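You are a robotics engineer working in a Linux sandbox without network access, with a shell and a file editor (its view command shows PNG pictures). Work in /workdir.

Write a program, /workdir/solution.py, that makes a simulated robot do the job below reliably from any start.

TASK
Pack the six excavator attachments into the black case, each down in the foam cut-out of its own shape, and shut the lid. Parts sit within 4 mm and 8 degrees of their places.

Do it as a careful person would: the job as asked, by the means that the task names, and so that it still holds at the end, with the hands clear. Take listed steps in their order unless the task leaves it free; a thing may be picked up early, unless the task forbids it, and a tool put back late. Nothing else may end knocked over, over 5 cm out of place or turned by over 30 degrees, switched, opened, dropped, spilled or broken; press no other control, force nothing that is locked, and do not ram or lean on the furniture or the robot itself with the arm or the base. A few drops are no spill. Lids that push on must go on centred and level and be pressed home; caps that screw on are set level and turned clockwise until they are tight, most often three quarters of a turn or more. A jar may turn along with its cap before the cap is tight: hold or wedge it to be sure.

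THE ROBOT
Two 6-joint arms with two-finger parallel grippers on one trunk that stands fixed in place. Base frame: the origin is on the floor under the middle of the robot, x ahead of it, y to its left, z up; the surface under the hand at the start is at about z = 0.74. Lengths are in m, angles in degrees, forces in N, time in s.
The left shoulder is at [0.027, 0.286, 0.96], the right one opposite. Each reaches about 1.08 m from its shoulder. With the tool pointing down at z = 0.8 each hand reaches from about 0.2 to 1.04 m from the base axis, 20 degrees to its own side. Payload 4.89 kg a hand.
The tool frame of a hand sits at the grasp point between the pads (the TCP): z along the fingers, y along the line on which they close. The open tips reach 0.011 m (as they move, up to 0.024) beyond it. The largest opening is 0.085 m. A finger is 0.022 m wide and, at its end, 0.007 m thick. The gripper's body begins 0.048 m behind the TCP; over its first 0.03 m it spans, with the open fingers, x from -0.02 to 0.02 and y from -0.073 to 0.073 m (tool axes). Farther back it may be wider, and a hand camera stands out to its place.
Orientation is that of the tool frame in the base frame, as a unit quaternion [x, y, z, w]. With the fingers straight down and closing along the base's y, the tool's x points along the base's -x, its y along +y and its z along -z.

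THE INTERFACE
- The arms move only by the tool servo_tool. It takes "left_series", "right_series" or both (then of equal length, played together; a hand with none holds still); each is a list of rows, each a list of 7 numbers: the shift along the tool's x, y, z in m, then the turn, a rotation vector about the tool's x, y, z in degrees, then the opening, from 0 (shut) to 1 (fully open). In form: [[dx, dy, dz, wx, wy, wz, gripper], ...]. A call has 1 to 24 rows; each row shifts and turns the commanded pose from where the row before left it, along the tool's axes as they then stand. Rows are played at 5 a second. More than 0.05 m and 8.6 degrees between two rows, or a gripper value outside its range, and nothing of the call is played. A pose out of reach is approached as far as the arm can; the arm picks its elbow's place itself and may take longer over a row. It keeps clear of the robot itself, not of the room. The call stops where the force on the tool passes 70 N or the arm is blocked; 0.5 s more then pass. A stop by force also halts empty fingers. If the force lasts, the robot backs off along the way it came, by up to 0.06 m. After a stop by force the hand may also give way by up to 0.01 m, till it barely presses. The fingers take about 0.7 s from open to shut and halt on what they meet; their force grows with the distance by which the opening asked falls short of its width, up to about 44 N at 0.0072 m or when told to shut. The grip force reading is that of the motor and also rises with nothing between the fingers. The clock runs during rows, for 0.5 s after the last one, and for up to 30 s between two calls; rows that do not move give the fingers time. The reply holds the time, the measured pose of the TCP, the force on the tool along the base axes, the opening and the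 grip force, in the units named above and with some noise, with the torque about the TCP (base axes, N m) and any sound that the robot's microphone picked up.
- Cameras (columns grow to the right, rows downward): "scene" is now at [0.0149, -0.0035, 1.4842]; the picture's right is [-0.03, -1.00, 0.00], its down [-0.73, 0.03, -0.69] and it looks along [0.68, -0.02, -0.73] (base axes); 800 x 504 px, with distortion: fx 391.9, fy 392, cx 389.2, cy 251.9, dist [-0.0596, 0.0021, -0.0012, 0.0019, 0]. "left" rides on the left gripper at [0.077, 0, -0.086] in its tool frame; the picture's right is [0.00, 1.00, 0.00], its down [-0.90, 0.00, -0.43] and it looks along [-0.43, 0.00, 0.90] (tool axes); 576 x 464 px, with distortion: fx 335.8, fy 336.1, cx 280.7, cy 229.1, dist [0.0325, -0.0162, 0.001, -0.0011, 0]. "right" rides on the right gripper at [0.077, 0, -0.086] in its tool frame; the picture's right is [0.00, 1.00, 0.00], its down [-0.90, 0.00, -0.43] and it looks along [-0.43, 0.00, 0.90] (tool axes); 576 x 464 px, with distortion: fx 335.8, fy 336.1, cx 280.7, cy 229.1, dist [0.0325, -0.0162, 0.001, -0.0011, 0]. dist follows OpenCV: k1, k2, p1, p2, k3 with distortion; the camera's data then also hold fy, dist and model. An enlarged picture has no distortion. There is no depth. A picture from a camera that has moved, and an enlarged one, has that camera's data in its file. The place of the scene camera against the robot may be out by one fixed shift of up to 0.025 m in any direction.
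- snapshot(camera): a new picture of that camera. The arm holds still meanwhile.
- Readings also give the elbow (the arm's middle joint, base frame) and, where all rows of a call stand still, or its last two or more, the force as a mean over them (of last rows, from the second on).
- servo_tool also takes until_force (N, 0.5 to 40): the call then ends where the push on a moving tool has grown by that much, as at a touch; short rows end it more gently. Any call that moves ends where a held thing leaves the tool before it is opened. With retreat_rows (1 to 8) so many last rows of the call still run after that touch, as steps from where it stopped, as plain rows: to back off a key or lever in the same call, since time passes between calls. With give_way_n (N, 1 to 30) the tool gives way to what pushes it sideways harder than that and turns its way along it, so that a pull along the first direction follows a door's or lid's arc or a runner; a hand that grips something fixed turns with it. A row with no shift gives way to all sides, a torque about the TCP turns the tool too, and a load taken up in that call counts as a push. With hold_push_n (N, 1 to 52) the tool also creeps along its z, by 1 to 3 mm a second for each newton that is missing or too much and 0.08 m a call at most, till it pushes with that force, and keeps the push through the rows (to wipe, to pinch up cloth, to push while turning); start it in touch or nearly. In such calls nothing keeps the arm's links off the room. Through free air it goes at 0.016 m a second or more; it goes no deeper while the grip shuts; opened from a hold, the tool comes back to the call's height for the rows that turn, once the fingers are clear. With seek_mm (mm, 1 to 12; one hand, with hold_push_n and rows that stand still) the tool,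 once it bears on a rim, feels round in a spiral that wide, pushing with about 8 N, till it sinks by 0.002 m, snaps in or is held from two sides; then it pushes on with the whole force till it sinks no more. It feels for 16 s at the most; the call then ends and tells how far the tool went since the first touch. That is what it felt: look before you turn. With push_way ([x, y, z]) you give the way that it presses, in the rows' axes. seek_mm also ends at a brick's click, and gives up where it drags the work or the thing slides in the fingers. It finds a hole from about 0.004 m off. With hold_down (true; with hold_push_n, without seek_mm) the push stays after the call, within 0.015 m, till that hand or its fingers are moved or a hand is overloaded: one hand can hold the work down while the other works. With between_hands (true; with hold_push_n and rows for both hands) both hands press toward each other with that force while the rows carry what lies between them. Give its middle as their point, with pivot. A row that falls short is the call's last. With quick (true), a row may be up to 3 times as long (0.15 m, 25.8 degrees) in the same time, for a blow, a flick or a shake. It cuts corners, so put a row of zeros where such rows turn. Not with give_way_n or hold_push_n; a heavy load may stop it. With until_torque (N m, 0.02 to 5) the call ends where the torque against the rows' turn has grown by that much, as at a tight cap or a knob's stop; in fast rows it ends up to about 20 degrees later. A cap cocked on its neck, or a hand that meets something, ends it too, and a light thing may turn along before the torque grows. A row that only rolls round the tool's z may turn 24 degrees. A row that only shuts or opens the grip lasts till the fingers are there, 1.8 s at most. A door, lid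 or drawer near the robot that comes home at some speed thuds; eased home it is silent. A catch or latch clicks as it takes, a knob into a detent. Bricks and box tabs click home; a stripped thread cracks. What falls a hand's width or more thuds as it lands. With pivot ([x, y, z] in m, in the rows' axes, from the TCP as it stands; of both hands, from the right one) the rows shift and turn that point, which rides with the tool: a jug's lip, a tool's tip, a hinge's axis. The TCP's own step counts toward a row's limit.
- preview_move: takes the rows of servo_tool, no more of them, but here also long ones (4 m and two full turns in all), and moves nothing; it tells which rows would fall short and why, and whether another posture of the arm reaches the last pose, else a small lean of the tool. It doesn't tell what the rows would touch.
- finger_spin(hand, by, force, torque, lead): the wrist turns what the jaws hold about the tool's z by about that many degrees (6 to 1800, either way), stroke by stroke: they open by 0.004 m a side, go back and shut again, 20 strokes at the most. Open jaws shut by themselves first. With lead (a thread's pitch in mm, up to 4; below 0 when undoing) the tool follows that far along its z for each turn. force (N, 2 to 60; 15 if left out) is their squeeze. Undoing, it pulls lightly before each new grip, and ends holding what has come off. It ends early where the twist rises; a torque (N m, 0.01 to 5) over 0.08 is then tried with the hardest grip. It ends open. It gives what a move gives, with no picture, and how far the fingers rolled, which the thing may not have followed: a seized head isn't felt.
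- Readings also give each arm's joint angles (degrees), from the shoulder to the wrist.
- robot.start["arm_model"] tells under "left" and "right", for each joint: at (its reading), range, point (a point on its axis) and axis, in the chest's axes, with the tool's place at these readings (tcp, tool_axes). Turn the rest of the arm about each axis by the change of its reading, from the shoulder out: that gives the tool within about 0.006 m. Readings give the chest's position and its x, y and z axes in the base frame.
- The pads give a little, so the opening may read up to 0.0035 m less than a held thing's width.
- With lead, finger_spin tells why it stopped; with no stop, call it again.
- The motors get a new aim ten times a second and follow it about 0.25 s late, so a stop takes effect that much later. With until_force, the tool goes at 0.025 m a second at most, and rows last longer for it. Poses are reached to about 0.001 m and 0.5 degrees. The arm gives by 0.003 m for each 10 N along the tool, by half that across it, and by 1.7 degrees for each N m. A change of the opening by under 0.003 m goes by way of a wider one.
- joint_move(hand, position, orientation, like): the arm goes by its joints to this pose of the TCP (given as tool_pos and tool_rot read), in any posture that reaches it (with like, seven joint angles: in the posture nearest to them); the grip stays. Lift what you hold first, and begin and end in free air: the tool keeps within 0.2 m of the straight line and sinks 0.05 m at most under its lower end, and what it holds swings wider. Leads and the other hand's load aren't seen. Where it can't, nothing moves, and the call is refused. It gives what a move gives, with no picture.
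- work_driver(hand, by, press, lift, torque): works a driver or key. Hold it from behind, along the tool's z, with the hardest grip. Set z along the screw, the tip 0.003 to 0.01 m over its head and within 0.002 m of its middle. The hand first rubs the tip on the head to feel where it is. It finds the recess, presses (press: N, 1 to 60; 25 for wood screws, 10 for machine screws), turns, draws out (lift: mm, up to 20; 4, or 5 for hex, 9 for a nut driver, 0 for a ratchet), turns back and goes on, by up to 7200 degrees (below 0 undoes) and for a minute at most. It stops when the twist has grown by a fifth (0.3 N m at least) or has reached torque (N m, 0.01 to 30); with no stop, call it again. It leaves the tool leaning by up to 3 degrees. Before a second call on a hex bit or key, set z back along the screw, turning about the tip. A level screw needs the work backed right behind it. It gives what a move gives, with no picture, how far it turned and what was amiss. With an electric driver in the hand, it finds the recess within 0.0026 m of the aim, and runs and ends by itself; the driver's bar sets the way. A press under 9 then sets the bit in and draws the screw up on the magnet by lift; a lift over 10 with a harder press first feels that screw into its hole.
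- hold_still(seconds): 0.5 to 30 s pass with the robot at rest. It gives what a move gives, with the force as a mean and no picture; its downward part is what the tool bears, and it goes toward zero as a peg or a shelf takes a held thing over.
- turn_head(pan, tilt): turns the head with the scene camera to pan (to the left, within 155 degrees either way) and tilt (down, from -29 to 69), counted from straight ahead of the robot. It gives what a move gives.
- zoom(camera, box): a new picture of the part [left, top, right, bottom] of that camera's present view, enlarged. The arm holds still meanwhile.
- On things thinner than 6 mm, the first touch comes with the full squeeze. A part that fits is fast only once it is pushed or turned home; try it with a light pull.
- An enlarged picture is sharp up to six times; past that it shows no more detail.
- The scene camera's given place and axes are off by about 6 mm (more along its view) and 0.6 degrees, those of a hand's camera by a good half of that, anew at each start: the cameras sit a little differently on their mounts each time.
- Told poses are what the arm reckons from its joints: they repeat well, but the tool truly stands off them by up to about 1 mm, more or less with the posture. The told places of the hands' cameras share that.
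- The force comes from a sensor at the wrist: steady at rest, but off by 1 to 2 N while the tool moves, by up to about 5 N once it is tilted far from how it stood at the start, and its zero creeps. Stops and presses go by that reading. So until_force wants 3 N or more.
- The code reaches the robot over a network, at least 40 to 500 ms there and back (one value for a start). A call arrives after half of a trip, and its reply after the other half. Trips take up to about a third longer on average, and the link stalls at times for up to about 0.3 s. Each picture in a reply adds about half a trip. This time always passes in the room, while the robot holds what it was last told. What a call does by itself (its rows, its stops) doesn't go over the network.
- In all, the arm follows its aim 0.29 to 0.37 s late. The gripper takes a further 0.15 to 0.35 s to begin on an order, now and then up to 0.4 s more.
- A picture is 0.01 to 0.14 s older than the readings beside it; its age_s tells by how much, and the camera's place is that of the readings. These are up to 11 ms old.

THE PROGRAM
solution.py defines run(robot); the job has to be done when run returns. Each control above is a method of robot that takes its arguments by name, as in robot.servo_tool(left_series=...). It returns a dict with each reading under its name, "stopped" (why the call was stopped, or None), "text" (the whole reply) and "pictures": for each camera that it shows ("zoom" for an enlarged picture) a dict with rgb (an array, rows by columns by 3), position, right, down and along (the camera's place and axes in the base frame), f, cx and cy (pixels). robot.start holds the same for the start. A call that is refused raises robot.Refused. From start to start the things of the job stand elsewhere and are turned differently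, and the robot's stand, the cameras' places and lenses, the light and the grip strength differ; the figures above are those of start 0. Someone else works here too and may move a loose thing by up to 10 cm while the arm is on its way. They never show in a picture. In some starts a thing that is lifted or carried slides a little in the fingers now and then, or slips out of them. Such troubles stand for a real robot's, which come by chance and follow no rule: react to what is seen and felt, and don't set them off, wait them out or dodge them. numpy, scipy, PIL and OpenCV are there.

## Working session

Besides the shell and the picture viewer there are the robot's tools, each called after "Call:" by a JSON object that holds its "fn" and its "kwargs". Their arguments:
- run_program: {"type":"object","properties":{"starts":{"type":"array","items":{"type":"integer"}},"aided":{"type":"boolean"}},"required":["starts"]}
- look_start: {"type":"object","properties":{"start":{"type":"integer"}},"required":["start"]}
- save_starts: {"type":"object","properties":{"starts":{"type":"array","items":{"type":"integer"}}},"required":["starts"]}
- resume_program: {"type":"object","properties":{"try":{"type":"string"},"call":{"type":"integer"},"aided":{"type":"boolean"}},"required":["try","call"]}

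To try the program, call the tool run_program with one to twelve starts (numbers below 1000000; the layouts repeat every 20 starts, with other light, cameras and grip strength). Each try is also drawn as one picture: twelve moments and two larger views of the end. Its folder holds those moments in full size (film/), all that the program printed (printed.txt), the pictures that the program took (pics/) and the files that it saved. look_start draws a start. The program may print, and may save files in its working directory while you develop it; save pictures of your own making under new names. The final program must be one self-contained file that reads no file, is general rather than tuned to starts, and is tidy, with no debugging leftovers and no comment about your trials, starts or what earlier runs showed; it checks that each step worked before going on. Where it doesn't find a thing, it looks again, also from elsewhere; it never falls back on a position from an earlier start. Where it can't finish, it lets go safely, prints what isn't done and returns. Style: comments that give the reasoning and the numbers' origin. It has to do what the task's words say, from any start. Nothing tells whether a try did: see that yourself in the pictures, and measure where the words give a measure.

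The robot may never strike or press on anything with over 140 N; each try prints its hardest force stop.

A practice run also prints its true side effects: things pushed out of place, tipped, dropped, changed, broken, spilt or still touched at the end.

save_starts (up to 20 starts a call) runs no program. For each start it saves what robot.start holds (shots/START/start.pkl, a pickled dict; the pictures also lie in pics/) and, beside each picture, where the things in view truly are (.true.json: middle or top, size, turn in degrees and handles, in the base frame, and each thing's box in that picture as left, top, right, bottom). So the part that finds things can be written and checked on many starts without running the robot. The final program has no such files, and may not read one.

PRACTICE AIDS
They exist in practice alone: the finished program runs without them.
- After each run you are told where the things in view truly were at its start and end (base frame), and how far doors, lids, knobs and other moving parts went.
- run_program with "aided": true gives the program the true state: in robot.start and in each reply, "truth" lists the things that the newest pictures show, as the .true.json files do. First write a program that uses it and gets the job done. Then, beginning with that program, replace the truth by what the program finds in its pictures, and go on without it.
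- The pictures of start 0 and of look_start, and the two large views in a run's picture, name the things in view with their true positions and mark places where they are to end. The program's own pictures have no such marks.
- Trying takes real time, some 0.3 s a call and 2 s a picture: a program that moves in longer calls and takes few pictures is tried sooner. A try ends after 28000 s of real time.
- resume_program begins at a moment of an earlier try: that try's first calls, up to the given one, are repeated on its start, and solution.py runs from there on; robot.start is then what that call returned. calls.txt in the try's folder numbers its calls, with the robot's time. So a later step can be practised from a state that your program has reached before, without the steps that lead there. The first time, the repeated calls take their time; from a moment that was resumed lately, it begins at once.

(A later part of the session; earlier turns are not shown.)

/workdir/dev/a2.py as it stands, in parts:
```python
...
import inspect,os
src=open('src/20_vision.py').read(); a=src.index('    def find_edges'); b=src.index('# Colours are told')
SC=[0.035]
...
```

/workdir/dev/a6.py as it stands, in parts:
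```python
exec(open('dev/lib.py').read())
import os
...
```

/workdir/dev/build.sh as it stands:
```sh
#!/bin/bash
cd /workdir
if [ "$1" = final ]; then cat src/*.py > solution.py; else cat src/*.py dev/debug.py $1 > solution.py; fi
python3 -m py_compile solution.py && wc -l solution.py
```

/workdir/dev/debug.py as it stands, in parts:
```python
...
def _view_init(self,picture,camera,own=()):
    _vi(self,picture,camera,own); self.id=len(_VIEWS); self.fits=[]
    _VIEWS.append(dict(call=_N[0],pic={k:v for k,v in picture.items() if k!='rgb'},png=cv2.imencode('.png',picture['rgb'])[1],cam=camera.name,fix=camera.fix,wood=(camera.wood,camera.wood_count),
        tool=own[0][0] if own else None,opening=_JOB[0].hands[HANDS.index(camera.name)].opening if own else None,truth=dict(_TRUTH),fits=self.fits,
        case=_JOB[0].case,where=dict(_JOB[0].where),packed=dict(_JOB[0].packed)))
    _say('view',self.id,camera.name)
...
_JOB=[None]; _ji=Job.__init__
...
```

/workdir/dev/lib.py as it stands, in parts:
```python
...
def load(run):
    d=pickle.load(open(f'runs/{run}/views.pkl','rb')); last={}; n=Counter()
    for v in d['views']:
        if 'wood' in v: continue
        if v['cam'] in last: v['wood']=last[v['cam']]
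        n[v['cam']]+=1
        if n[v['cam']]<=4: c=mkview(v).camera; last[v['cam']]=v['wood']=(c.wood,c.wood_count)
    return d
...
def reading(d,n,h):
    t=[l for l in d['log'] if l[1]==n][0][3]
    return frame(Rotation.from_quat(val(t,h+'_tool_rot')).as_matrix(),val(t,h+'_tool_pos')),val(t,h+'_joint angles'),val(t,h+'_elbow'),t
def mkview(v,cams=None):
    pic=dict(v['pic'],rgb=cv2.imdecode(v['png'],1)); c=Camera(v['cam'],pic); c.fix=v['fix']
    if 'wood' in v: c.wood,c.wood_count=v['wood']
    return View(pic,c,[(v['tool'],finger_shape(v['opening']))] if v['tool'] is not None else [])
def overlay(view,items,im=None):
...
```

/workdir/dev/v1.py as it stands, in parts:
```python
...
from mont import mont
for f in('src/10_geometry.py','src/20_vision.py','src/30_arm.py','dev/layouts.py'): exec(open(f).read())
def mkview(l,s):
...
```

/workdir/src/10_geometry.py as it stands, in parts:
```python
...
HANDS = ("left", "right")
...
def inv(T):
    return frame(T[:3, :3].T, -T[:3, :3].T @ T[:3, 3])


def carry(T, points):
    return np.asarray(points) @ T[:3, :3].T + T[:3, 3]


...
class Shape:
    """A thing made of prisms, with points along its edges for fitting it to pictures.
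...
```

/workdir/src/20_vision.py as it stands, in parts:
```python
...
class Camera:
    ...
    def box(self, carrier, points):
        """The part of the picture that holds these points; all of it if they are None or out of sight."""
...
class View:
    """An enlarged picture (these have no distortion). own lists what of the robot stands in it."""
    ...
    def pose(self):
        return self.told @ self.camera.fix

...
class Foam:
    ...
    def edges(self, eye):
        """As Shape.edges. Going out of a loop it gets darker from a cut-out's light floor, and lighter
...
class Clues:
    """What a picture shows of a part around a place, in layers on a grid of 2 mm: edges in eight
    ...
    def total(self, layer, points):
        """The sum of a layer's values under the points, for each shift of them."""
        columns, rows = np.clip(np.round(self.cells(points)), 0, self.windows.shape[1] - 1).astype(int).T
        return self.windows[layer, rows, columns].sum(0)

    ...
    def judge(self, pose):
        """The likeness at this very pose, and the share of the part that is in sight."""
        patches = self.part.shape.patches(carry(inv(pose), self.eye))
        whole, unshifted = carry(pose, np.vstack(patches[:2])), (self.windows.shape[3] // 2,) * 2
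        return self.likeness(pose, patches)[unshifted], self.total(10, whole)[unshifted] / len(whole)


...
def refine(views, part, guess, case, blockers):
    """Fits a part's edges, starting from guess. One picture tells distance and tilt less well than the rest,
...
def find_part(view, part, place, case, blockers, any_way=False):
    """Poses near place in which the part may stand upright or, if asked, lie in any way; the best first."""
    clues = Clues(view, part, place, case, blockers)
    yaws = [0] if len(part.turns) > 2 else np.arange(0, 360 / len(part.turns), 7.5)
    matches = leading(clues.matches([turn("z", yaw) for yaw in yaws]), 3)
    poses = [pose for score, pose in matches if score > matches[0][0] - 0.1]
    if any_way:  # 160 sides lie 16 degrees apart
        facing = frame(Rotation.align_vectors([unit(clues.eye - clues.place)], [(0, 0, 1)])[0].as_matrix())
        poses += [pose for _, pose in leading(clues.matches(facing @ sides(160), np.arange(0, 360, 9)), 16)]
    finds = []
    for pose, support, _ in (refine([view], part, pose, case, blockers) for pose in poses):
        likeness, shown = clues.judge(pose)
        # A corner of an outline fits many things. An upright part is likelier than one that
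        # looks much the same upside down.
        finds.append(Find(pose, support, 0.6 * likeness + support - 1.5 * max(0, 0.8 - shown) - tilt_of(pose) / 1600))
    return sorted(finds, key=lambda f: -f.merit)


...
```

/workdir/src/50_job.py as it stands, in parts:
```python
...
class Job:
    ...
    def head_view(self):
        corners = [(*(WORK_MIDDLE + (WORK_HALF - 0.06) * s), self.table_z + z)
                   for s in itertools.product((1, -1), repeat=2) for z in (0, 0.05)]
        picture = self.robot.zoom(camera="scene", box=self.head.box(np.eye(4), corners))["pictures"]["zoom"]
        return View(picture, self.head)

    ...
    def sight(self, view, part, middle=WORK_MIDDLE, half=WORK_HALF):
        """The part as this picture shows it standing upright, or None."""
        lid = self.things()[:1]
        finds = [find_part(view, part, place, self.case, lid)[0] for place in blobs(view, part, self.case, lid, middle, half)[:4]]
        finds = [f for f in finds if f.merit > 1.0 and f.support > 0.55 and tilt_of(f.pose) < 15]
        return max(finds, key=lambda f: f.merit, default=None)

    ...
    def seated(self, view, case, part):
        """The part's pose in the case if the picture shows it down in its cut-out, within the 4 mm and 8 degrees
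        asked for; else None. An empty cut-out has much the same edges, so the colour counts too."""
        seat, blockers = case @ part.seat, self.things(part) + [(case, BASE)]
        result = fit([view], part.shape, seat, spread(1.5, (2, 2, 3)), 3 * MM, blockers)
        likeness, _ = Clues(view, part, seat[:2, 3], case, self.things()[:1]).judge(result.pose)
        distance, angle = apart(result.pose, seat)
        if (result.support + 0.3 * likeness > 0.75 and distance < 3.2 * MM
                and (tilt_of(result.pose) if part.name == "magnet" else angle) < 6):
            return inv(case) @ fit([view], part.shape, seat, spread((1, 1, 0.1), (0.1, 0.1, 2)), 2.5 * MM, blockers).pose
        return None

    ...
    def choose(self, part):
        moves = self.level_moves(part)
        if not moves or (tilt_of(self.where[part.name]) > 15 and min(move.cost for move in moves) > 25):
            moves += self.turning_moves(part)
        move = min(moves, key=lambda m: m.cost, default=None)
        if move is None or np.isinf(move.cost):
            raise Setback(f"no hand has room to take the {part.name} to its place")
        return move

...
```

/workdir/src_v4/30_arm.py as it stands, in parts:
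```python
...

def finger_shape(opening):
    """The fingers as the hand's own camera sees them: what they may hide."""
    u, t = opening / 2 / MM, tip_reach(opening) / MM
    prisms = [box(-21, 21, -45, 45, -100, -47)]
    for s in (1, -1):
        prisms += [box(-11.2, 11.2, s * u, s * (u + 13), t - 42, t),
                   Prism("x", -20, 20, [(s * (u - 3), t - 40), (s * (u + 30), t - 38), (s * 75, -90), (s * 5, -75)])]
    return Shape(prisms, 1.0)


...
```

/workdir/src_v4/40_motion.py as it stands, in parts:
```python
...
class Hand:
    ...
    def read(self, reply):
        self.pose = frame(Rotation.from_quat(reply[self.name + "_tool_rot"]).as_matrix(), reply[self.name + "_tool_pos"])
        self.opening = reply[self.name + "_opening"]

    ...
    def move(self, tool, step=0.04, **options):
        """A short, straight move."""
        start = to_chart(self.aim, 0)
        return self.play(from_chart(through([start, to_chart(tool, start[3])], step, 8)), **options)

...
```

View /workdir/tmp/v.png

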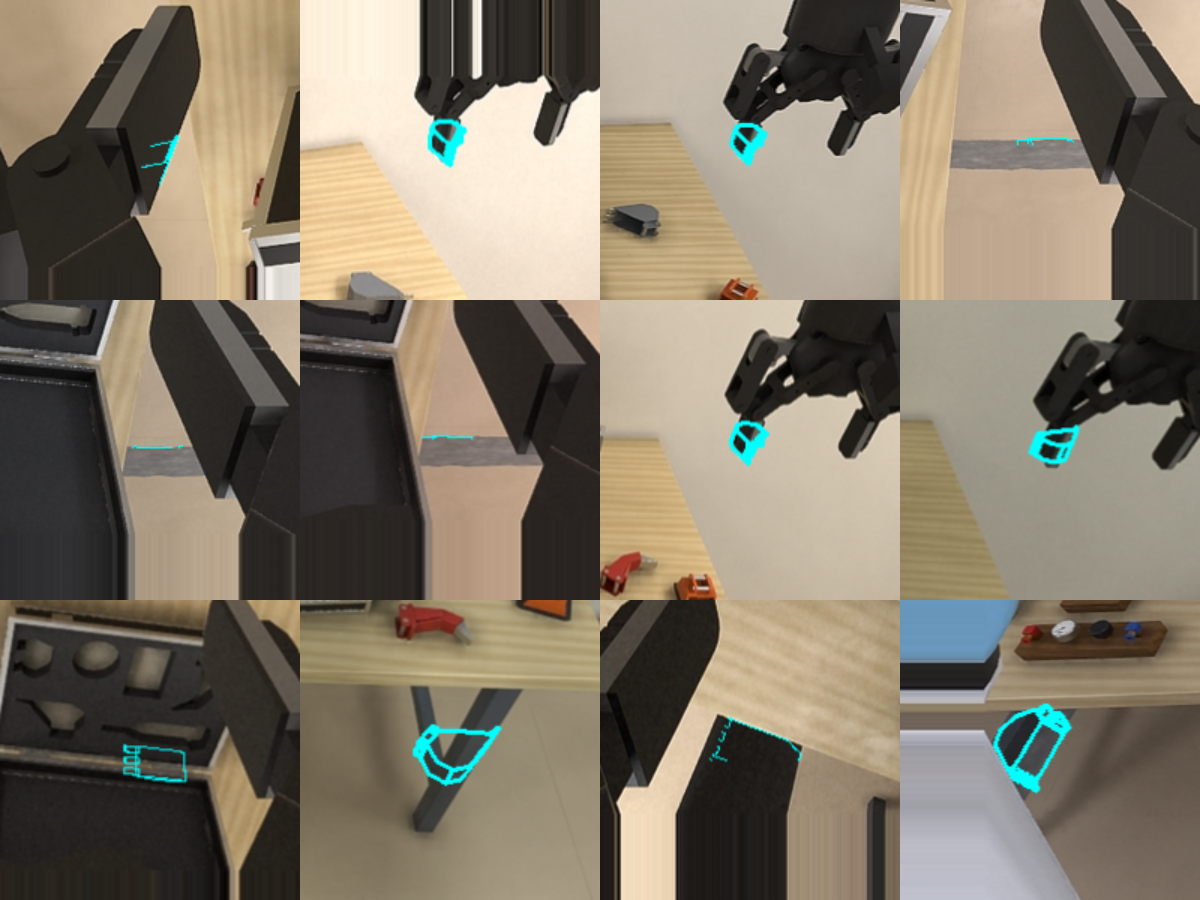

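```bash
cd /workdir && python3 - <<'E'
p='src/20_vision.py'; s=open(p).read()
s=s.replace('''        """The likeness at this very pose, and the share of the part that is in sight."""
        patches = self.part.shape.patches(carry(inv(pose), self.eye))
        whole, unshifted = carry(pose, np.vstack(patches[:2])), (self.windows.shape[3] // 2,) * 2
        return self.likeness(pose, patches)[unshifted], self.total(10, whole)[unshifted] / len(whole)
''','''        """The likeness at this very pose."""
        unshifted = (self.windows.shape[3] // 2,) * 2
        return self.likeness(pose, self.part.shape.patches(carry(inv(pose), self.eye)))[unshifted]
''')
s=s.replace('''    for pose, support, _ in (refine([view], part, pose, case, blockers) for pose in poses):
        likeness, shown = clues.judge(pose)
''','''    for pose, support, seen in (refine([view], part, pose, case, blockers) for pose in poses):
        likeness, shown = clues.judge(pose), seen / len(part.shape.edges(carry(inv(pose), clues.eye))[0])
''')
s=s.replace("1.5 * max(0, 0.8 - shown)","1.5 * max(0, 0.75 - shown)")
open(p,'w').write(s)
p='src/50_job.py'; s=open(p).read()
s=s.replace("likeness, _ = Clues(","likeness = Clues(")
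s=s.replace("return View(picture, self.head)","return View(picture, self.head, [(hand.pose, GRIPPER) for hand in self.hands])")
s=s.replace('''        if move is None or np.isinf(move.cost):
            raise''','''        if move is None or np.isinf(move.cost):
            del self.where[part.name]  # it may have been seen wrongly
            raise''')
open(p,'w').write(s)
p='src/30_arm.py'; s=open(p).read()
s=s.replace('''def finger_shape(opening):''','''GRIPPER = Shape([box(-30, 30, -75, 75, -130, 25)], 1.0)  # in the head's pictures its fingers could pass for the bucket


def finger_shape(opening):''')
open(p,'w').write(s)
p='dev/debug.py'; s=open(p).read()
s=s.replace("tool=own[0][0] if own else None,opening=_JOB[0].hands[HANDS.index(camera.name)].opening if own else None,","tool=own[0][0] if len(own)==1 else None,opening=_JOB[0].hands[HANDS.index(camera.name)].opening if len(own)==1 else None,hands=[h.pose for h in _JOB[0].hands],")
open(p,'w').write(s)
p='dev/lib.py'; s=open(p).read()
s=s.replace("if v['tool'] is not None else [])","if v['tool'] is not None else [(T,GRIPPER) for T in v.get('hands',[])])")
s=s.replace("        if 'wood' in v: continue\n","""        if 'hands' not in v and v['cam']=='scene':
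            n0=[l[1] for l in d['log'] if l[1]<=v['call']][-1]; v['hands']=[reading(d,n0,h)[0] for h in HANDS]
        if 'wood' in v: continue
""")
open(p,'w').write(s)
E
(python3 dev/a6.py 0 > tmp/a6_0.txt & python3 dev/a6.py 1 > tmp/a6_1.txt; wait); cat tmp/a6_0.txt tmp/a6_1.txt | sort
```

```text
013_start0 0 s com 123       bre 122       buc x94 137 x96 rip 124       cou 135       mag 136      
013_start0 1 l com           bre 122       buc -75m      rip 121       cou 147       mag 132      
013_start0 2 r com 140       bre           buc 138       rip 130       cou           mag          
013_start1 0 s com X105(20,0) bre 124       buc x82 x95 X121(19,1) rip X129(16,2) cou 134       mag 143      
013_start1 1 l com           bre 123       buc           rip           cou 134       mag 134      
013_start1 2 r com 118       bre 126       buc 146       rip 137       cou           mag          
013_start12 0 s com 124       bre 124       buc x90 139 x89 rip 120       cou 124       mag 141      
013_start12 1 l com           bre 127       buc 145       rip 124       cou 136       mag 131      
013_start12 2 r com 128       bre           buc 131       rip 121       cou           mag          
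013_start2 0 s com 126       bre 128       buc x85 x91 135 rip 129       cou 127       mag 147      
013_start2 1 l com           bre 134       buc           rip           cou 138       mag 149      
013_start2 2 r com 138       bre 120       buc 146       rip 134       cou 125       mag          
013_start4 0 s com 128       bre 127       buc x98 142   rip 134       cou 134       mag 146 x81  
013_start4 1 l com           bre 135       buc x84       rip           cou 139       mag 134      
013_start4 2 r com 110       bre           buc 137       rip 113       cou           mag 144      
013_start5 0 s com 127       bre 123       buc x92 132 x87 rip 125       cou 127       mag 145      
013_start5 1 l com           bre 132       buc 69m       rip 133       cou 153       mag 141      
013_start5 2 r com 129       bre           buc 127       rip 121       cou           mag 139      
014_start0 0 s com 123       bre 122       buc x95 137 x95 rip 125       cou 135       mag 136      
014_start0 1 l com           bre 121       buc -45m      rip 123       cou 147       mag 138      
014_start0 2 r com 136       bre           buc 136       rip 131       cou           mag          
014_start13 0 s com 112       bre 125       buc x92 x82 119 rip 122       cou 135       mag 142      
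014_start13 1 l com           bre 125       buc           rip           cou 142       mag 153      
014_start13 2 r com 127       bre 88m       buc 137 x95   rip 120       cou 42m       mag          
014_start18 0 s com 119       bre 112       buc x90 x93 136 rip 125       cou 133       mag 139 x80  
014_start18 1 l com           bre 125       buc           rip -82m      cou 148       mag 134      
014_start18 2 r com 124       bre           buc 142       rip 132       cou           mag          
014_start3 0 s com 127       bre 126       buc 142 x91 x92 rip 125       cou 137       mag 144      
014_start3 1 l com 74m       bre 118       buc           rip 47m       cou 105       mag 134      
014_start3 2 r com 123       bre           buc 141       rip 132       cou           mag          
014_start6 0 s com 116       bre 121       buc x91 132   rip 124       cou 133       mag 144 x85  
014_start6 1 l com           bre 126       buc           rip           cou 149       mag 146      
014_start6 2 r com 116       bre 131       buc 143       rip 133       cou           mag 123      
014_start9 0 s com 121       bre 121       buc x92 131 x91 rip 124       cou 130       mag 141      
014_start9 1 l com 42m       bre 64m       buc 127       rip 112       cou           mag 150      
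014_start9 2 r com 131       bre           buc 125       rip 117       cou           mag          
015_start42 0 s com 121       bre 123       buc x86 x88 125 rip 123       cou 121       mag 140      
015_start42 1 l com           bre 121       buc           rip           cou 135       mag 138      
015_start42 2 r com 137       bre 80m       buc 146       rip 133       cou 107       mag          
015_start47 0 s com 123       bre 122       buc x85 x90   rip 122       cou 133       mag 139      
015_start47 1 l com           bre 120       buc           rip           cou 143       mag 139      
015_start47 2 r com 133       bre 69m       buc 145       rip 126       cou           mag 142      
015_start48 0 s com 121       bre 124       buc x89 137 x94 rip 127       cou 132       mag 141      
015_start48 1 l com           bre 131       buc           rip           cou 144       mag 136      
015_start48 2 r com 120       bre           buc 137       rip 124       cou           mag          
015_start58 0 s com 123       bre 120       buc x94 x87 139 rip 127       cou 139       mag 142 x87  
015_start58 1 l com           bre 125       buc           rip           cou 149       mag 128      
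015_start58 2 r com 124       bre           buc 145       rip 132       cou           mag          
```

```bash
cd /workdir && dev/build.sh
```

```text
1924 solution.py
```

Call:
{"fn": "run_program", "kwargs": {"starts": [47,31,35,37]}}

```text
start 47: the program ran to its end; ended at 519 s after 207 calls; force stops 0; side effects: none; picture: runs/017_start47/film.png
truly, at the start (base frame, m): attachment case middle [0.729, -0.063, 0.756], turned -175.0 degrees; breaker attachment middle [0.742, 0.222, 0.756], turned -107.0 degrees; trench bucket middle [0.732, -0.279, 0.757], turned 174.0 degrees; ripper attachment middle [0.557, -0.262, 0.756], turned -92.0 degrees; plate compactor middle [0.615, -0.431, 0.763], turned 70.0 degrees; lifting magnet middle [0.571, 0.172, 0.762], turned 94.0 degrees; quick coupler middle [0.559, 0.347, 0.756], turned -162.0 degrees; attachment case lid middle [0.741, -0.218, 0.874], turned to 100.0 degrees (shut 0.0, open 100.0)
truly, at the end (base frame, m): attachment case middle [0.729, -0.063, 0.756], turned -175.0 degrees; breaker attachment middle [0.793, -0.11, 0.768], turned -175.0 degrees; lifting magnet middle [0.686, -0.011, 0.774], turned 69.0 degrees; quick coupler middle [0.612, -0.026, 0.768], turned -86.0 degrees; blue elbow middle [0.565, 0.564, 0.766], turned -90.0 degrees; relief valve middle [0.57, 0.606, 0.767], turned -90.0 degrees; pressure gauge middle [0.57, 0.652, 0.766], turned -90.0 degrees; electric cross screwdriver middle [0.759, 0.648, 0.899], turned -90.0 degrees; red elbow middle [0.565, 0.696, 0.766], turned -90.0 degrees; fitting block middle [0.57, 0.63, 0.751], turned -90.0 degrees; cross screwdriver middle [0.76, 0.564, 0.841], turned -90.0 degrees
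truly, parts that move: attachment case lid turns from 0 (shut) to 100 (open) degrees: 100 at the start, -0 to 100 on the way, -0 at the end; way bar (green end pushed in: it drives in; red: o slides from -5 (shut) to 5 (open) mm: 5 at the start, 5 to 5 on the way, 5 at the end
[32] Setback: the compactor slipped out
[104] Setback: the bucket slipped out
[154] Setback: the coupler slipped out
[207] All six parts are packed and the lid is shut.
real 548 cpu 105

start 31: the program ran to its end; ended at 350 s after 143 calls; force stops 0; side effects: none; picture: runs/017_start31/film.png
truly, at the start (base frame, m): attachment case middle [0.717, 0.081, 0.756], turned -25.0 degrees; breaker attachment middle [0.506, 0.362, 0.756], turned 78.0 degrees; trench bucket middle [0.685, -0.16, 0.757], turned 68.0 degrees; ripper attachment middle [0.558, -0.153, 0.756], turned 35.0 degrees; plate compactor middle [0.788, -0.208, 0.763], turned 82.0 degrees; lifting magnet middle [0.69, 0.442, 0.762], turned 11.0 degrees; quick coupler middle [0.592, 0.415, 0.756], turned 114.0 degrees; attachment case lid middle [0.783, 0.221, 0.874], turned to 100.0 degrees (shut 0.0, open 100.0)
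truly, at the end (base frame, m): attachment case middle [0.717, 0.081, 0.756], turned -25.0 degrees; breaker attachment middle [0.685, 0.154, 0.768], turned -25.0 degrees; trench bucket middle [0.81, 0.091, 0.769], turned -25.0 degrees; plate compactor middle [0.673, 0.051, 0.775], turned 65.0 degrees; lifting magnet middle [0.73, 0.014, 0.774], turned -16.0 degrees; quick coupler middle [0.8, -0.01, 0.768], turned 65.0 degrees; blue elbow middle [0.515, 0.714, 0.766], turned -90.0 degrees; cross screwdriver middle [0.71, 0.714, 0.841], turned -90.0 degrees; relief valve middle [0.52, 0.756, 0.767], turned -90.0 degrees; electric cross screwdriver middle [0.709, 0.798, 0.899], turned -90.0 degrees
truly, parts that move: attachment case lid turns from 0 (shut) to 100 (open) degrees: 100 at the start, -0 to 100 on the way, -0 at the end; way bar (green end pushed in: it drives in; red: o slides from -5 (shut) to 5 (open) mm: 5 at the start, 5 to 5 on the way, 5 at the end
[143] All six parts are packed and the lid is shut.
real 375 cpu 55

start 35: the program ran to its end; ended at 378 s after 144 calls; force stops 0; side effects: none; picture: runs/017_start35/film.png
truly, at the start (base frame, m): attachment case middle [0.677, 0.066, 0.756], turned -91.0 degrees; breaker attachment middle [0.915, 0.241, 0.756], turned 79.0 degrees; trench bucket middle [0.832, -0.159, 0.757], turned 74.0 degrees; ripper attachment middle [0.616, -0.203, 0.756], turned -12.0 degrees; plate compactor middle [0.669, -0.322, 0.763], turned -39.0 degrees; lifting magnet middle [0.592, 0.275, 0.762], turned -24.0 degrees; quick coupler middle [0.775, 0.272, 0.756], turned -116.0 degrees; attachment case lid middle [0.832, 0.063, 0.874], turned to 100.0 degrees (shut 0.0, open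 100.0)
truly, at the end (base frame, m): attachment case middle [0.677, 0.066, 0.756], turned -91.0 degrees; breaker attachment middle [0.73, 0.124, 0.768], turned -91.0 degrees; lifting magnet middle [0.621, 0.026, 0.774], turned -54.0 degrees; quick coupler middle [0.629, -0.047, 0.768], turned -1.0 degrees; blue elbow middle [0.615, 0.664, 0.766], turned -90.0 degrees
truly, parts that move: attachment case lid turns from 0 (shut) to 100 (open) degrees: 100 at the start, -0 to 100 on the way, -0 at the end
[144] All six parts are packed and the lid is shut.
real 403 cpu 67

start 37: the program ran to its end; ended at 350 s after 144 calls; force stops 0; side effects: none; picture: runs/017_start37/film.png
truly, at the start (base frame, m): attachment case middle [0.698, 0.05, 0.756], turned -103.0 degrees; breaker attachment middle [0.643, 0.361, 0.756], turned -175.0 degrees; trench bucket middle [0.773, -0.186, 0.757], turned -147.0 degrees; ripper attachment middle [0.609, -0.266, 0.756], turned -145.0 degrees; plate compactor middle [0.78, -0.335, 0.763], turned 167.0 degrees; lifting magnet middle [0.627, 0.281, 0.762], turned -105.0 degrees; quick coupler middle [0.61, 0.45, 0.756], turned -80.0 degrees; attachment case lid middle [0.85, 0.016, 0.874], turned to 100.0 degrees (shut 0.0, open 100.0); cross screwdriver middle [0.81, 0.664, 0.841], turned -90.0 degrees
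truly, at the end (base frame, m): attachment case middle [0.698, 0.05, 0.756], turned -103.0 degrees; breaker attachment middle [0.763, 0.098, 0.768], turned -102.0 degrees; lifting magnet middle [0.636, 0.022, 0.774], turned -111.0 degrees; quick coupler middle [0.628, -0.052, 0.768], turned -12.0 degrees; blue elbow middle [0.615, 0.664, 0.766], turned -90.0 degrees
truly, parts that move: attachment case lid turns from 0 (shut) to 100 (open) degrees: 100 at the start, -0 to 100 on the way, -0 at the end; way bar (green end pushed in: it drives in; red: o slides from -5 (shut) to 5 (open) mm: 5 at the start, 5 to 5 on the way, 5 at the end
[144] All six parts are packed and the lid is shut.
real 381 cpu 56
```

View /workdir/runs/017_start47/film.png

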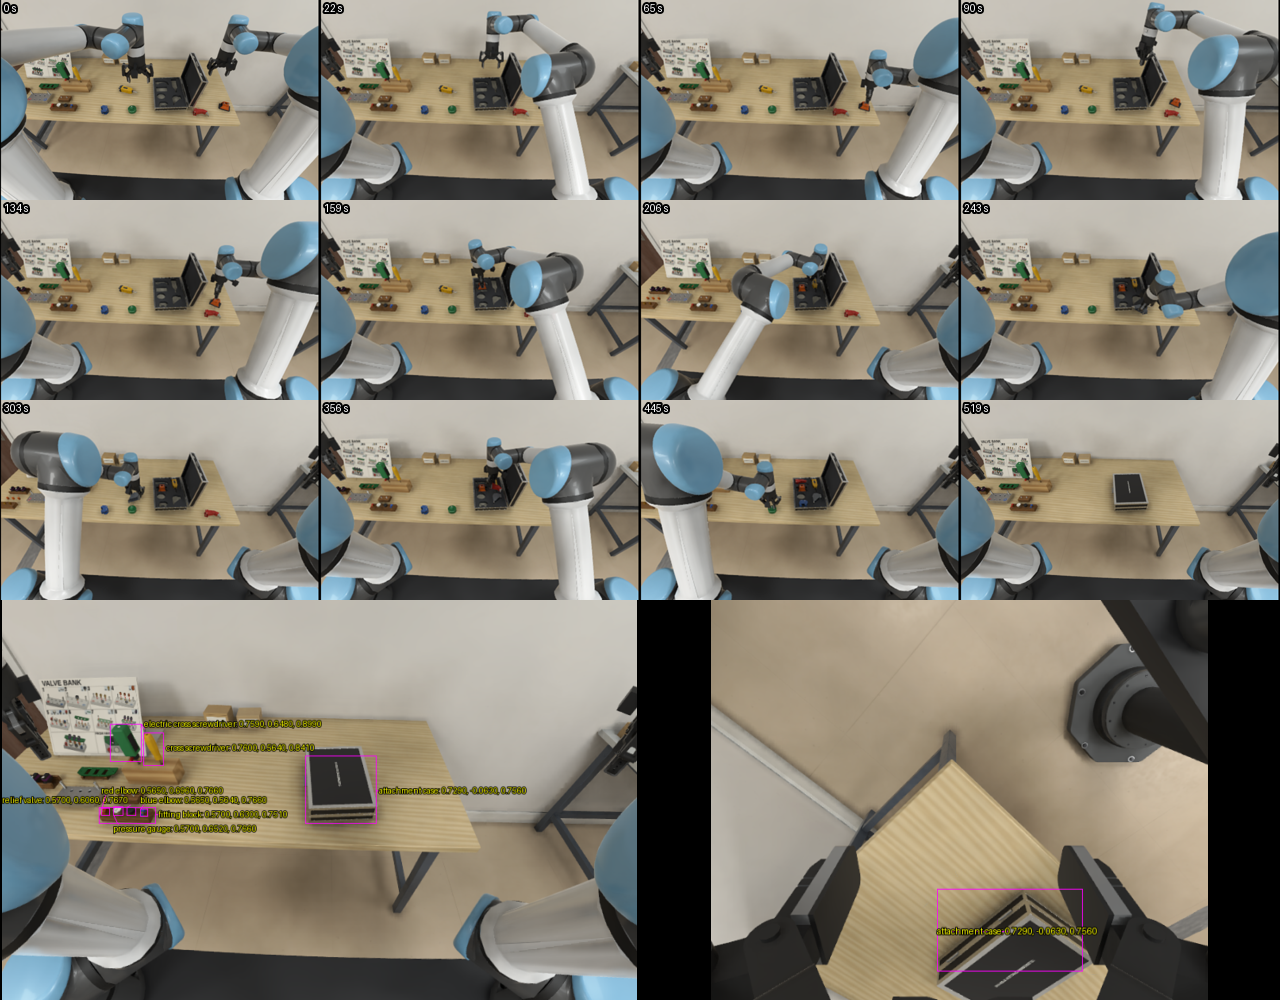

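```bash
cd /workdir && grep -E "CHOOSE|SEATED|PRINT|INSPECT|ROUTE|heard|AGAIN|hold change" runs/017_start47/trace.txt | cut -c1-200 | grep -v "SEATED [a-z]* False"
```

```text
[ 21   45.7] CHOOSE compactor ('right', 0, 1.6, '(616.1 -430.6 785.8 yaw -110.1 tilt 10.2)', '(751.8 -15.3 797.8 yaw -85.4 tilt 10.0)', False)
[ 25   63.1]   AGAIN compactor ('(615.5 -432.2 739.6 yaw 69.9 tilt 0.3)', 0, [615.0, -432.0, 763.0]) None
[ 25   63.1] CHOOSE compactor ('right', 0, -0.4, '(616.0 -430.2 785.2 yaw -110.2 tilt 10.1)', '(751.8 -15.3 797.8 yaw -85.4 tilt 10.0)', False)
[ 29   71.1]   ROUTE n 10 cost 6.2 top 837
[ 32   83.8] PRINT Setback: the compactor slipped out
[ 42  107.5] INSPECT compactor [ 0.632 -0.364] ('(647.2 -379.1 740.7 yaw 59.6 tilt 0.3)', 0, [647.0, -379.0, 764.0]) None
[ 42  107.5] CHOOSE compactor ('right', 0, 1.7, '(648.0 -377.3 786.4 yaw -120.5 tilt 10.0)', '(751.8 -15.3 797.8 yaw -85.4 tilt 10.0)', False)
[ 46  133.6]   AGAIN compactor ('(647.1 -378.9 739.5 yaw 59.7 tilt 0.3)', 0, [647.0, -379.0, 763.0]) None
[ 46  133.6] CHOOSE compactor ('right', 0, -0.3, '(648.1 -377.1 785.2 yaw -120.4 tilt 10.2)', '(751.8 -15.3 797.8 yaw -85.4 tilt 10.0)', False)
[ 50  141.2]   ROUTE n 10 cost 4.6 top 838
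[ 54  159.1]   hold change [0.6 0.2 2.0 -0.1 -0.3 0.1] n 1 sup 0.72
[ 56  160.6]   hold change [-0.9 0.2 1.2 -0.1 2.7 -0.0] n 1 sup 0.82
[ 61  169.1] SEATED compactor [0.2 -0.5 0.1 0.0 -0.0 0.3] None goal (751.9 -17.2 752.2 yaw -85.4 tilt 0.0)
[ 61  169.1] CHOOSE breaker ('left', 0, 3.2, '(745.6 235.0 783.7 yaw -107.0 tilt 10.0)', '(806.3 -110.2 796.0 yaw -175.4 tilt 10.0)', False)
[ 65  180.6]   AGAIN breaker ('(741.9 221.4 740.8 yaw -107.2 tilt 0.5)', 0, [742.0, 222.0, 757.0]) None
[ 65  180.6] CHOOSE breaker ('left', 0, 1.2, '(746.0 235.0 784.5 yaw -107.2 tilt 9.5)', '(806.3 -110.2 796.0 yaw -175.4 tilt 10.0)', False)
[ 69  187.6]   ROUTE n 6 cost 0.7 top 831
[ 72  199.0]   hold change [-0.4 -0.8 -0.1 -0.5 0.4 -0.1] n 1 sup 0.85
[ 74  200.6]   hold change [-0.1 0.0 0.2 0.1 -0.1 0.1] n 1 sup 0.84
[ 79  209.3] SEATED breaker [-0.1 0.2 0.1 0.0 0.1 0.3] None goal (792.5 -111.3 752.2 yaw -175.4 tilt 0.0)
[ 79  209.3] CHOOSE bucket ('right', 1, 16.0, '(752.0 -276.8 784.8 yaw -53.6 tilt 20.0)', '(697.4 211.1 784.8 yaw -92.7 tilt 20.0)', True)
[ 83  221.5]   AGAIN bucket ('(732.8 -280.2 740.0 yaw 174.3 tilt 0.1)', 0, [732.0, -280.0, 757.0]) None
[ 83  221.5] CHOOSE bucket ('right', 1, 14.4, '(751.8 -276.0 784.9 yaw -53.4 tilt 19.9)', '(697.4 211.1 784.8 yaw -92.7 tilt 20.0)', True)
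[ 87  230.5]   ROUTE n 11 cost 4.2 top 833
[ 93  256.4] CHOOSE bucket ('left', 0, 1.3, '(691.5 209.3 778.9 yaw 135.2 tilt 0.0)', '(668.6 -118.3 791.2 yaw -175.4 tilt 0.0)', False)
[ 97  266.9]   AGAIN bucket ('(679.4 220.1 739.8 yaw 134.3 tilt 0.4)', 0, [679.0, 221.0, 757.0]) None
[ 97  266.9] CHOOSE bucket ('left', 0, -0.7, '(690.2 209.0 778.7 yaw 134.3 tilt 0.4)', '(668.6 -118.3 791.2 yaw -175.4 tilt 0.0)', False)
[101  273.8]   ROUTE n 4 cost 0.6 top 824
[104  282.3] PRINT Setback: the bucket slipped out
[106  286.7] SEATED compactor [-0.1 -0.7 0.0 -0.0 -0.0 0.2] None goal (751.9 -17.2 752.2 yaw -85.4 tilt 0.0)
[106  286.7] SEATED breaker [0.2 -0.0 0.0 0.0 0.0 -0.1] None goal (792.5 -111.3 752.2 yaw -175.4 tilt 0.0)
[107  286.7] CHOOSE bucket ('left', 0, 1.4, '(677.2 160.9 778.9 yaw 163.0 tilt 0.1)', '(668.6 -118.3 791.2 yaw -175.4 tilt 0.0)', False)
[110  295.6]   AGAIN bucket ('(663.5 165.6 739.7 yaw 162.3 tilt 0.1)', 0, [663.0, 166.0, 757.0]) None
[110  295.6] CHOOSE bucket ('left', 0, -0.6, '(678.2 161.1 778.6 yaw 162.3 tilt 0.1)', '(668.6 -118.3 791.2 yaw -175.4 tilt 0.0)', False)
[114  302.6]   ROUTE n 4 cost 0.5 top 825
[117  312.2]   hold change [0.9 -0.3 -0.5 0.5 -0.4 -0.3] n 1 sup 0.89
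[119  313.8]   hold change [0.1 -0.3 -0.2 -0.0 -0.0 0.0] n 1 sup 0.92
[124  323.1] SEATED bucket [-0.3 -0.2 0.1 0.0 0.1 -0.4] None goal (653.2 -119.8 752.2 yaw -175.4 tilt 0.0)
[124  323.1] CHOOSE ripper ('right', 0, 4.6, '(553.5 -304.4 781.5 yaw -94.0 tilt 0.1)', '(822.6 13.5 793.8 yaw -85.4 tilt 0.0)', False)
[128  332.2]   AGAIN ripper ('(546.4 -334.0 738.9 yaw -93.9 tilt 0.6)', 1, [546.0, -334.0, 755.0]) None
[128  332.2] CHOOSE ripper ('right', 0, 3.3, '(553.8 -303.3 780.4 yaw -93.9 tilt 0.6)', '(822.6 13.5 793.8 yaw -85.4 tilt 0.0)', False)
[132  339.2]   ROUTE n 9 cost 3.5 top 843
[136  359.2]   hold change [0.2 0.6 -1.2 0.4 0.8 -0.0] n 1 sup 0.9
[138  361.0]   hold change [-0.2 -0.1 0.3 -0.1 -0.1 0.2] n 1 sup 0.92
[143  369.3] SEATED ripper [-0.7 0.3 0.1 -0.0 -0.0 0.1] None goal (820.3 -17.9 752.2 yaw -85.4 tilt 0.0)
[143  369.3] CHOOSE coupler ('left', 0, 1.2, '(557.7 342.7 780.7 yaw 87.0 tilt 0.4)', '(614.9 -28.1 793.2 yaw 163.5 tilt 0.0)', False)
[147  379.0]   AGAIN coupler ('(558.6 346.0 739.5 yaw -162.0 tilt 0.2)', 0, [559.0, 346.0, 755.0]) None
[147  379.0] CHOOSE coupler ('left', 0, -0.8, '(558.0 342.0 780.5 yaw 86.9 tilt 0.2)', '(614.9 -28.1 793.2 yaw 163.5 tilt 0.0)', False)
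[151  386.1]   ROUTE n 6 cost 1.0 top 827
[154  394.7] PRINT Setback: the coupler slipped out
[156  397.4] SEATED compactor [-0.1 -0.7 0.0 -0.0 -0.0 0.3] None goal (751.9 -17.2 752.2 yaw -85.4 tilt 0.0)
[156  397.4] SEATED breaker [0.2 -0.1 0.0 0.0 0.0 -0.1] None goal (792.5 -111.3 752.2 yaw -175.4 tilt 0.0)
[156  397.4] SEATED bucket [-0.2 -0.5 0.0 0.0 -0.0 -0.2] None goal (653.2 -119.8 752.2 yaw -175.4 tilt 0.0)
[156  397.4] SEATED ripper [-1.0 0.4 0.0 -0.0 -0.0 0.5] None goal (820.3 -17.9 752.2 yaw -85.4 tilt 0.0)
[157  397.4] CHOOSE coupler ('left', 0, 1.3, '(626.4 271.7 780.9 yaw 98.4 tilt 0.3)', '(614.9 -28.1 793.2 yaw 163.5 tilt 0.0)', False)
[160  406.6]   AGAIN coupler ('(627.1 275.6 739.4 yaw -149.8 tilt 0.2)', 0, [627.0, 276.0, 755.0]) None
[160  406.6] CHOOSE coupler ('left', 0, -0.7, '(627.3 271.6 780.4 yaw 99.1 tilt 0.2)', '(614.9 -28.1 793.2 yaw 163.5 tilt 0.0)', False)
[164  413.6]   ROUTE n 5 cost 0.6 top 828
[167  422.3]   hold change [1.9 -0.5 -1.1 0.0 -0.2 -0.4] n 1 sup 0.86
[169  424.0]   hold change [0.2 -0.3 -0.3 -0.0 0.1 0.1] n 1 sup 0.85
[174  433.0] SEATED coupler [0.3 0.6 0.1 0.0 -0.0 -0.2] None goal (611.1 -26.8 752.2 yaw -85.4 tilt 0.0)
[174  433.0] CHOOSE magnet ('left', 0, 1.3, '(570.6 170.7 790.8 yaw -178.6 tilt 0.2)', '(684.3 -12.7 803.3 yaw 154.6 tilt 0.0)', False)
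[177  438.0]   AGAIN magnet ('(570.8 171.6 739.5 yaw 0.7 tilt 0.4)', 0, [571.0, 172.0, 761.0]) None
[177  438.0] CHOOSE magnet ('left', 0, -0.7, '(571.1 171.7 790.6 yaw -179.3 tilt 0.4)', '(684.3 -12.7 803.3 yaw 154.6 tilt 0.0)', False)
[181  445.3]   ROUTE n 5 cost 0.7 top 836
[184  452.9]   hold change [1.0 -1.0 -1.9 0.2 -0.6 1.2] n 1 sup 0.87
[186  454.5]   hold change [-0.2 0.1 0.1 -0.0 0.5 0.2] n 1 sup 0.86
[191  463.8] SEATED magnet [-0.8 -0.1 0.0 0.0 0.0 -0.5] None goal (684.3 -12.7 752.2 yaw -175.4 tilt 0.0)
[193  468.4] SEATED compactor [-0.0 -0.6 0.0 -0.0 0.0 0.4] None goal (751.9 -17.2 752.2 yaw -85.4 tilt 0.0)
[193  468.4] SEATED breaker [0.2 -0.0 0.0 0.0 0.0 0.0] None goal (792.5 -111.3 752.2 yaw -175.4 tilt 0.0)
[193  468.4] SEATED bucket [-0.3 -0.1 0.0 0.0 -0.0 -0.0] None goal (653.2 -119.8 752.2 yaw -175.4 tilt 0.0)
[193  468.4] SEATED ripper [-0.8 0.2 0.1 0.0 -0.0 0.4] None goal (820.3 -17.9 752.2 yaw -85.4 tilt 0.0)
[193  468.4] SEATED coupler [0.2 1.0 -0.0 -0.0 0.0 -0.4] None goal (611.1 -26.8 752.2 yaw -85.4 tilt 0.0)
[193  468.4] SEATED magnet [-1.2 0.1 -0.0 0.0 -0.0 0.3] None goal (684.3 -12.7 752.2 yaw -175.4 tilt 0.0)
[207  519.3] PRINT All six parts are packed and the lid is shut.
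```

```bash
cd /workdir && dev/build.sh dev/inject.py
```

```text
1950 solution.py
```

Call:
{"fn": "run_program", "kwargs": {"starts": [0,6,18,8], "aided": true}}

```text
start 0: the program ran to its end; ended at 542 s after 219 calls; force stops 0; side effects: none; picture: runs/018_start0/film.png
truly, at the start (base frame, m): attachment case middle [0.805, -0.058, 0.756], turned 0.0 degrees; breaker attachment middle [0.778, 0.246, 0.756], turned 75.0 degrees; trench bucket middle [0.799, -0.251, 0.757], turned 126.0 degrees; ripper attachment middle [0.56, -0.097, 0.756], turned 175.0 degrees; plate compactor middle [0.654, -0.376, 0.763], turned 134.0 degrees; lifting magnet middle [0.679, 0.134, 0.762], turned 49.0 degrees; quick coupler middle [0.562, 0.28, 0.756], turned 0.0 degrees; attachment case lid middle [0.805, 0.098, 0.874], turned to 100.0 degrees (shut 0.0, open 100.0)
truly, at the end (base frame, m): attachment case middle [0.805, -0.058, 0.756], turned 0.0 degrees; breaker attachment middle [0.745, -0.005, 0.768], turned 0.0 degrees; trench bucket middle [0.886, -0.009, 0.769], turned 0.0 degrees; ripper attachment middle [0.71, -0.097, 0.768], turned 90.0 degrees; lifting magnet middle [0.846, -0.113, 0.774], turned 112.0 degrees; quick coupler middle [0.919, -0.105, 0.768], turned 90.0 degrees; blue elbow middle [0.565, 0.614, 0.766], turned -90.0 degrees; relief valve middle [0.57, 0.656, 0.767], turned -90.0 degrees; pressure gauge middle [0.57, 0.702, 0.766], turned -90.0 degrees; electric cross screwdriver middle [0.759, 0.698, 0.899], turned -90.0 degrees; fitting block middle [0.57, 0.68, 0.751], turned -90.0 degrees; cross screwdriver middle [0.76, 0.614, 0.841], turned -90.0 degrees; red elbow middle [0.565, 0.746, 0.766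], turned -90.0 degrees
truly, parts that move: attachment case lid turns from 0 (shut) to 100 (open) degrees: 100 at the start, -0 to 100 on the way, -0 at the end; way bar (green end pushed in: it drives in; red: o slides from -5 (shut) to 5 (open) mm: 5 at the start, 5 to 5 on the way, 5 at the end
[57] DROP breaker haz 2 [-72.  48.  42.] -> ([-80.0, 49.0, 41.0], 'tilt', 13)
[58] Setback: the breaker slipped out
[117] DROP ripper haz 2 [-122.  -29.   44.] -> ([-129.0, -26.0, 45.0], 'tilt', 19)
[118] Setback: the ripper slipped out
[179] DROP magnet haz 2 [-196.   66.   24.] -> ([-205.0, 123.0, 22.0], 'tilt', 0)
[180] Setback: the magnet slipped out
[219] All six parts are packed and the lid is shut.
real 684 cpu 128

start 6: the program ran to its end; ended at 741 s after 287 calls; force stops 0; side effects: kit compactor on the floor; picture: runs/018_start6/film.png
truly, at the start (base frame, m): attachment case middle [0.699, -0.108, 0.756], turned -90.0 degrees; breaker attachment middle [0.71, 0.116, 0.756], turned 167.0 degrees; trench bucket middle [0.886, -0.372, 0.757], turned 97.0 degrees; ripper attachment middle [0.639, -0.36, 0.756], turned 109.0 degrees; plate compactor middle [0.689, -0.484, 0.763], turned 136.0 degrees; lifting magnet middle [0.705, 0.21, 0.762], turned 28.0 degrees; quick coupler middle [0.669, 0.346, 0.756], turned 24.0 degrees; attachment case lid middle [0.854, -0.11, 0.874], turned to 100.0 degrees (shut 0.0, open 100.0)
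truly, at the end (base frame, m): attachment case middle [0.699, -0.108, 0.756], turned -90.0 degrees; breaker attachment middle [0.751, -0.048, 0.768], turned -90.0 degrees; trench bucket middle [0.748, -0.189, 0.769], turned -91.0 degrees; ripper attachment middle [0.661, -0.013, 0.768], turned -1.0 degrees; plate compactor middle [0.11, -0.706, 0.022], turned 76.0 degrees; lifting magnet middle [0.643, -0.149, 0.774], turned -8.0 degrees; quick coupler middle [0.651, -0.222, 0.768], turned 0.0 degrees; relief valve middle [0.62, 0.556, 0.767], turned -90.0 degrees; pressure gauge middle [0.62, 0.602, 0.766], turned -90.0 degrees; blue elbow middle [0.615, 0.514, 0.766], turned -90.0 degrees; red elbow middle [0.615, 0.646, 0.766], turned -90.0 degrees; fitting block middle [0.62, 0.58, 0.751], turned -90.0 degrees
truly, parts that move: attachment case lid turns from 0 (shut) to 100 (open) degrees: 100 at the start, 100 to 100 on the way, 100 at the end; way bar (green end pushed in: it drives in; red: o slides from -5 (shut) to 5 (open) mm: 5 at the start, 5 to 5 on the way, 5 at the end; electric cross screwdriver shaft turns from 0 (shut) to 360 (open) degrees: 0 at the start, 0 to 0 on the way, 0 at the end
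[37] DROP compactor haz 4 [143.  29.  47.] -> ([213.0, 0.0, 22.0], 'tilt', 92)
[38] Setback: the compactor slipped out
[69] Setback: the compactor was not found as it was last seen
[171] Setback: the compactor was not found as it was last seen
[192] Setback: the compactor was not found as it was last seen
[216] Setback: the compactor was not found as it was last seen
[239] Setback: the compactor was not found as it was last seen
[286] Setback: the tries are used up
[287] Not done: the compactor is not packed; the lid is not shut.
real 832 cpu 163

start 18: the program ran to its end; ended at 882 s after 336 calls; force stops 0; side effects: none; picture: runs/018_start18/film.png
truly, at the start (base frame, m): attachment case middle [0.642, -0.082, 0.756], turned -7.0 degrees; breaker attachment middle [0.711, 0.181, 0.756], turned -160.0 degrees; trench bucket middle [0.658, -0.334, 0.757], turned 54.0 degrees; ripper attachment middle [0.518, -0.272, 0.756], turned -162.0 degrees; plate compactor middle [0.516, -0.456, 0.763], turned -105.0 degrees; lifting magnet middle [0.543, 0.132, 0.762], turned -66.0 degrees; quick coupler middle [0.571, 0.256, 0.756], turned 26.0 degrees; attachment case lid middle [0.663, 0.072, 0.874], turned to 100.0 degrees (shut 0.0, open 100.0)
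truly, at the end (base frame, m): attachment case middle [0.642, -0.082, 0.756], turned -7.0 degrees; breaker attachment middle [0.59, -0.023, 0.768], turned -8.0 degrees; trench bucket middle [0.73, -0.045, 0.769], turned -8.0 degrees; ripper attachment middle [0.543, -0.109, 0.768], turned 82.0 degrees; lifting magnet middle [0.675, -0.143, 0.774], turned 42.0 degrees; quick coupler middle [0.75, -0.144, 0.768], turned 82.0 degrees; electric cross screwdriver middle [0.709, 0.598, 0.899], turned -90.0 degrees; relief valve middle [0.52, 0.556, 0.767], turned -90.0 degrees; pressure gauge middle [0.52, 0.602, 0.766], turned -90.0 degrees; blue elbow middle [0.515, 0.514, 0.766], turned -90.0 degrees; red elbow middle [0.515, 0.646, 0.766], turned -90.0 degrees; cross screwdriver middle [0.71, 0.514, 0.841], turned -90.0 degrees; fitting block middle [0.52, 0.58, 0.751], turned -90.0 degrees; way bar (green end pushed in: it drives in; red: o middle [0.704, 0.598, 0.848], slid to 0.005 (shut -0.005, open 0.005); bracket screw middle [0.6, 0.63, 0.76], turned -90.0 degrees; screw block middle [0.6, 0.61, 0.749], turned -90.0 degrees
truly, parts that move: attachment case lid turns from 0 (shut) to 100 (open) degrees: 100 at the start, -0 to 100 on the way, -0 at the end; way bar (green end pushed in: it drives in; red: o slides from -5 (shut) to 5 (open) mm: 5 at the start, 5 to 5 on the way, 5 at the end; electric cross screwdriver shaft turns from 0 (shut) to 360 (open) degrees: 0 at the start, 0 to 0 on the way, 0 at the end
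[37] DROP compactor haz 2 [ -32. -224.   44.] -> ([-13.0, -252.0, 23.0], 'tilt', 0)
[38] Setback: the compactor slipped out
[93] DROP bucket haz 1 [78. 27. 42.] -> ([74.0, -15.0, 45.0], 'tilt', 0)
[94] Setback: the bucket slipped out
[128] DROP ripper haz 1 [ -99. -164.   30.] -> ([-83.0, -172.0, 23.0], 'tilt', 90)
[129] Setback: the ripper slipped out
[161] Setback: the ripper was not found as it was last seen
[240] Setback: the ripper was not found as it was last seen
[265] Setback: the ripper was not found as it was last seen
[288] Setback: the ripper was not found as it was last seen
[336] All six parts are packed and the lid is shut.
real 1022 cpu 202

start 8: the program ran to its end; ended at 1295 s after 483 calls; force stops 0; side effects: none; picture: runs/018_start8/film.png
truly, at the start (base frame, m): attachment case middle [0.72, 0.071, 0.756], turned 169.0 degrees; breaker attachment middle [0.754, 0.314, 0.756], turned -42.0 degrees; trench bucket middle [0.72, -0.167, 0.757], turned 146.0 degrees; ripper attachment middle [0.678, -0.292, 0.756], turned -163.0 degrees; plate compactor middle [0.554, -0.291, 0.763], turned 23.0 degrees; lifting magnet middle [0.608, 0.33, 0.762], turned 123.0 degrees; quick coupler middle [0.55, 0.466, 0.756], turned 178.0 degrees; attachment case lid middle [0.692, -0.082, 0.874], turned to 100.0 degrees (shut 0.0, open 100.0)
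truly, at the end (base frame, m): attachment case middle [0.72, 0.071, 0.756], turned 169.0 degrees; breaker attachment middle [0.769, 0.008, 0.768], turned 170.0 degrees; trench bucket middle [0.173, -0.068, 0.063], turned 107.0 degrees; ripper attachment middle [0.82, 0.091, 0.768], turned -101.0 degrees; plate compactor middle [0.756, 0.11, 0.775], turned -101.0 degrees; lifting magnet middle [0.692, 0.132, 0.774], turned 113.0 degrees; quick coupler middle [0.617, 0.137, 0.768], turned -101.0 degrees; blue elbow middle [0.565, 0.664, 0.766], turned -90.0 degrees; relief valve middle [0.57, 0.706, 0.767], turned -90.0 degrees; pressure gauge middle [0.57, 0.752, 0.766], turned -90.0 degrees
truly, parts that move: attachment case lid turns from 0 (shut) to 100 (open) degrees: 100 at the start, 100 to 100 on the way, 100 at the end; way bar (green end pushed in: it drives in; red: o slides from -5 (shut) to 5 (open) mm: 5 at the start, 5 to 5 on the way, 5 at the end
[36] DROP compactor haz 41 [189. 193.  37.] -> ([178.0, 202.0, 23.0], 'tilt', 0)
[37] Setback: the compactor slipped out
[69] Setback: the breaker slipped out
[93] DROP breaker haz 1 [-67.  30.  42.] -> ([-74.0, 9.0, 44.0], 'tilt', 0)
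[94] Setback: the breaker slipped out
[139] DROP bucket haz 7 [195.  45.  51.] -> ([513.0, 238.0, -677.0], 'tilt', 0)
[140] Setback: the bucket slipped out
[482] Setback: the tries are used up
[483] Not done: the bucket is not packed; the lid is not shut.
real 1550 cpu 314
```

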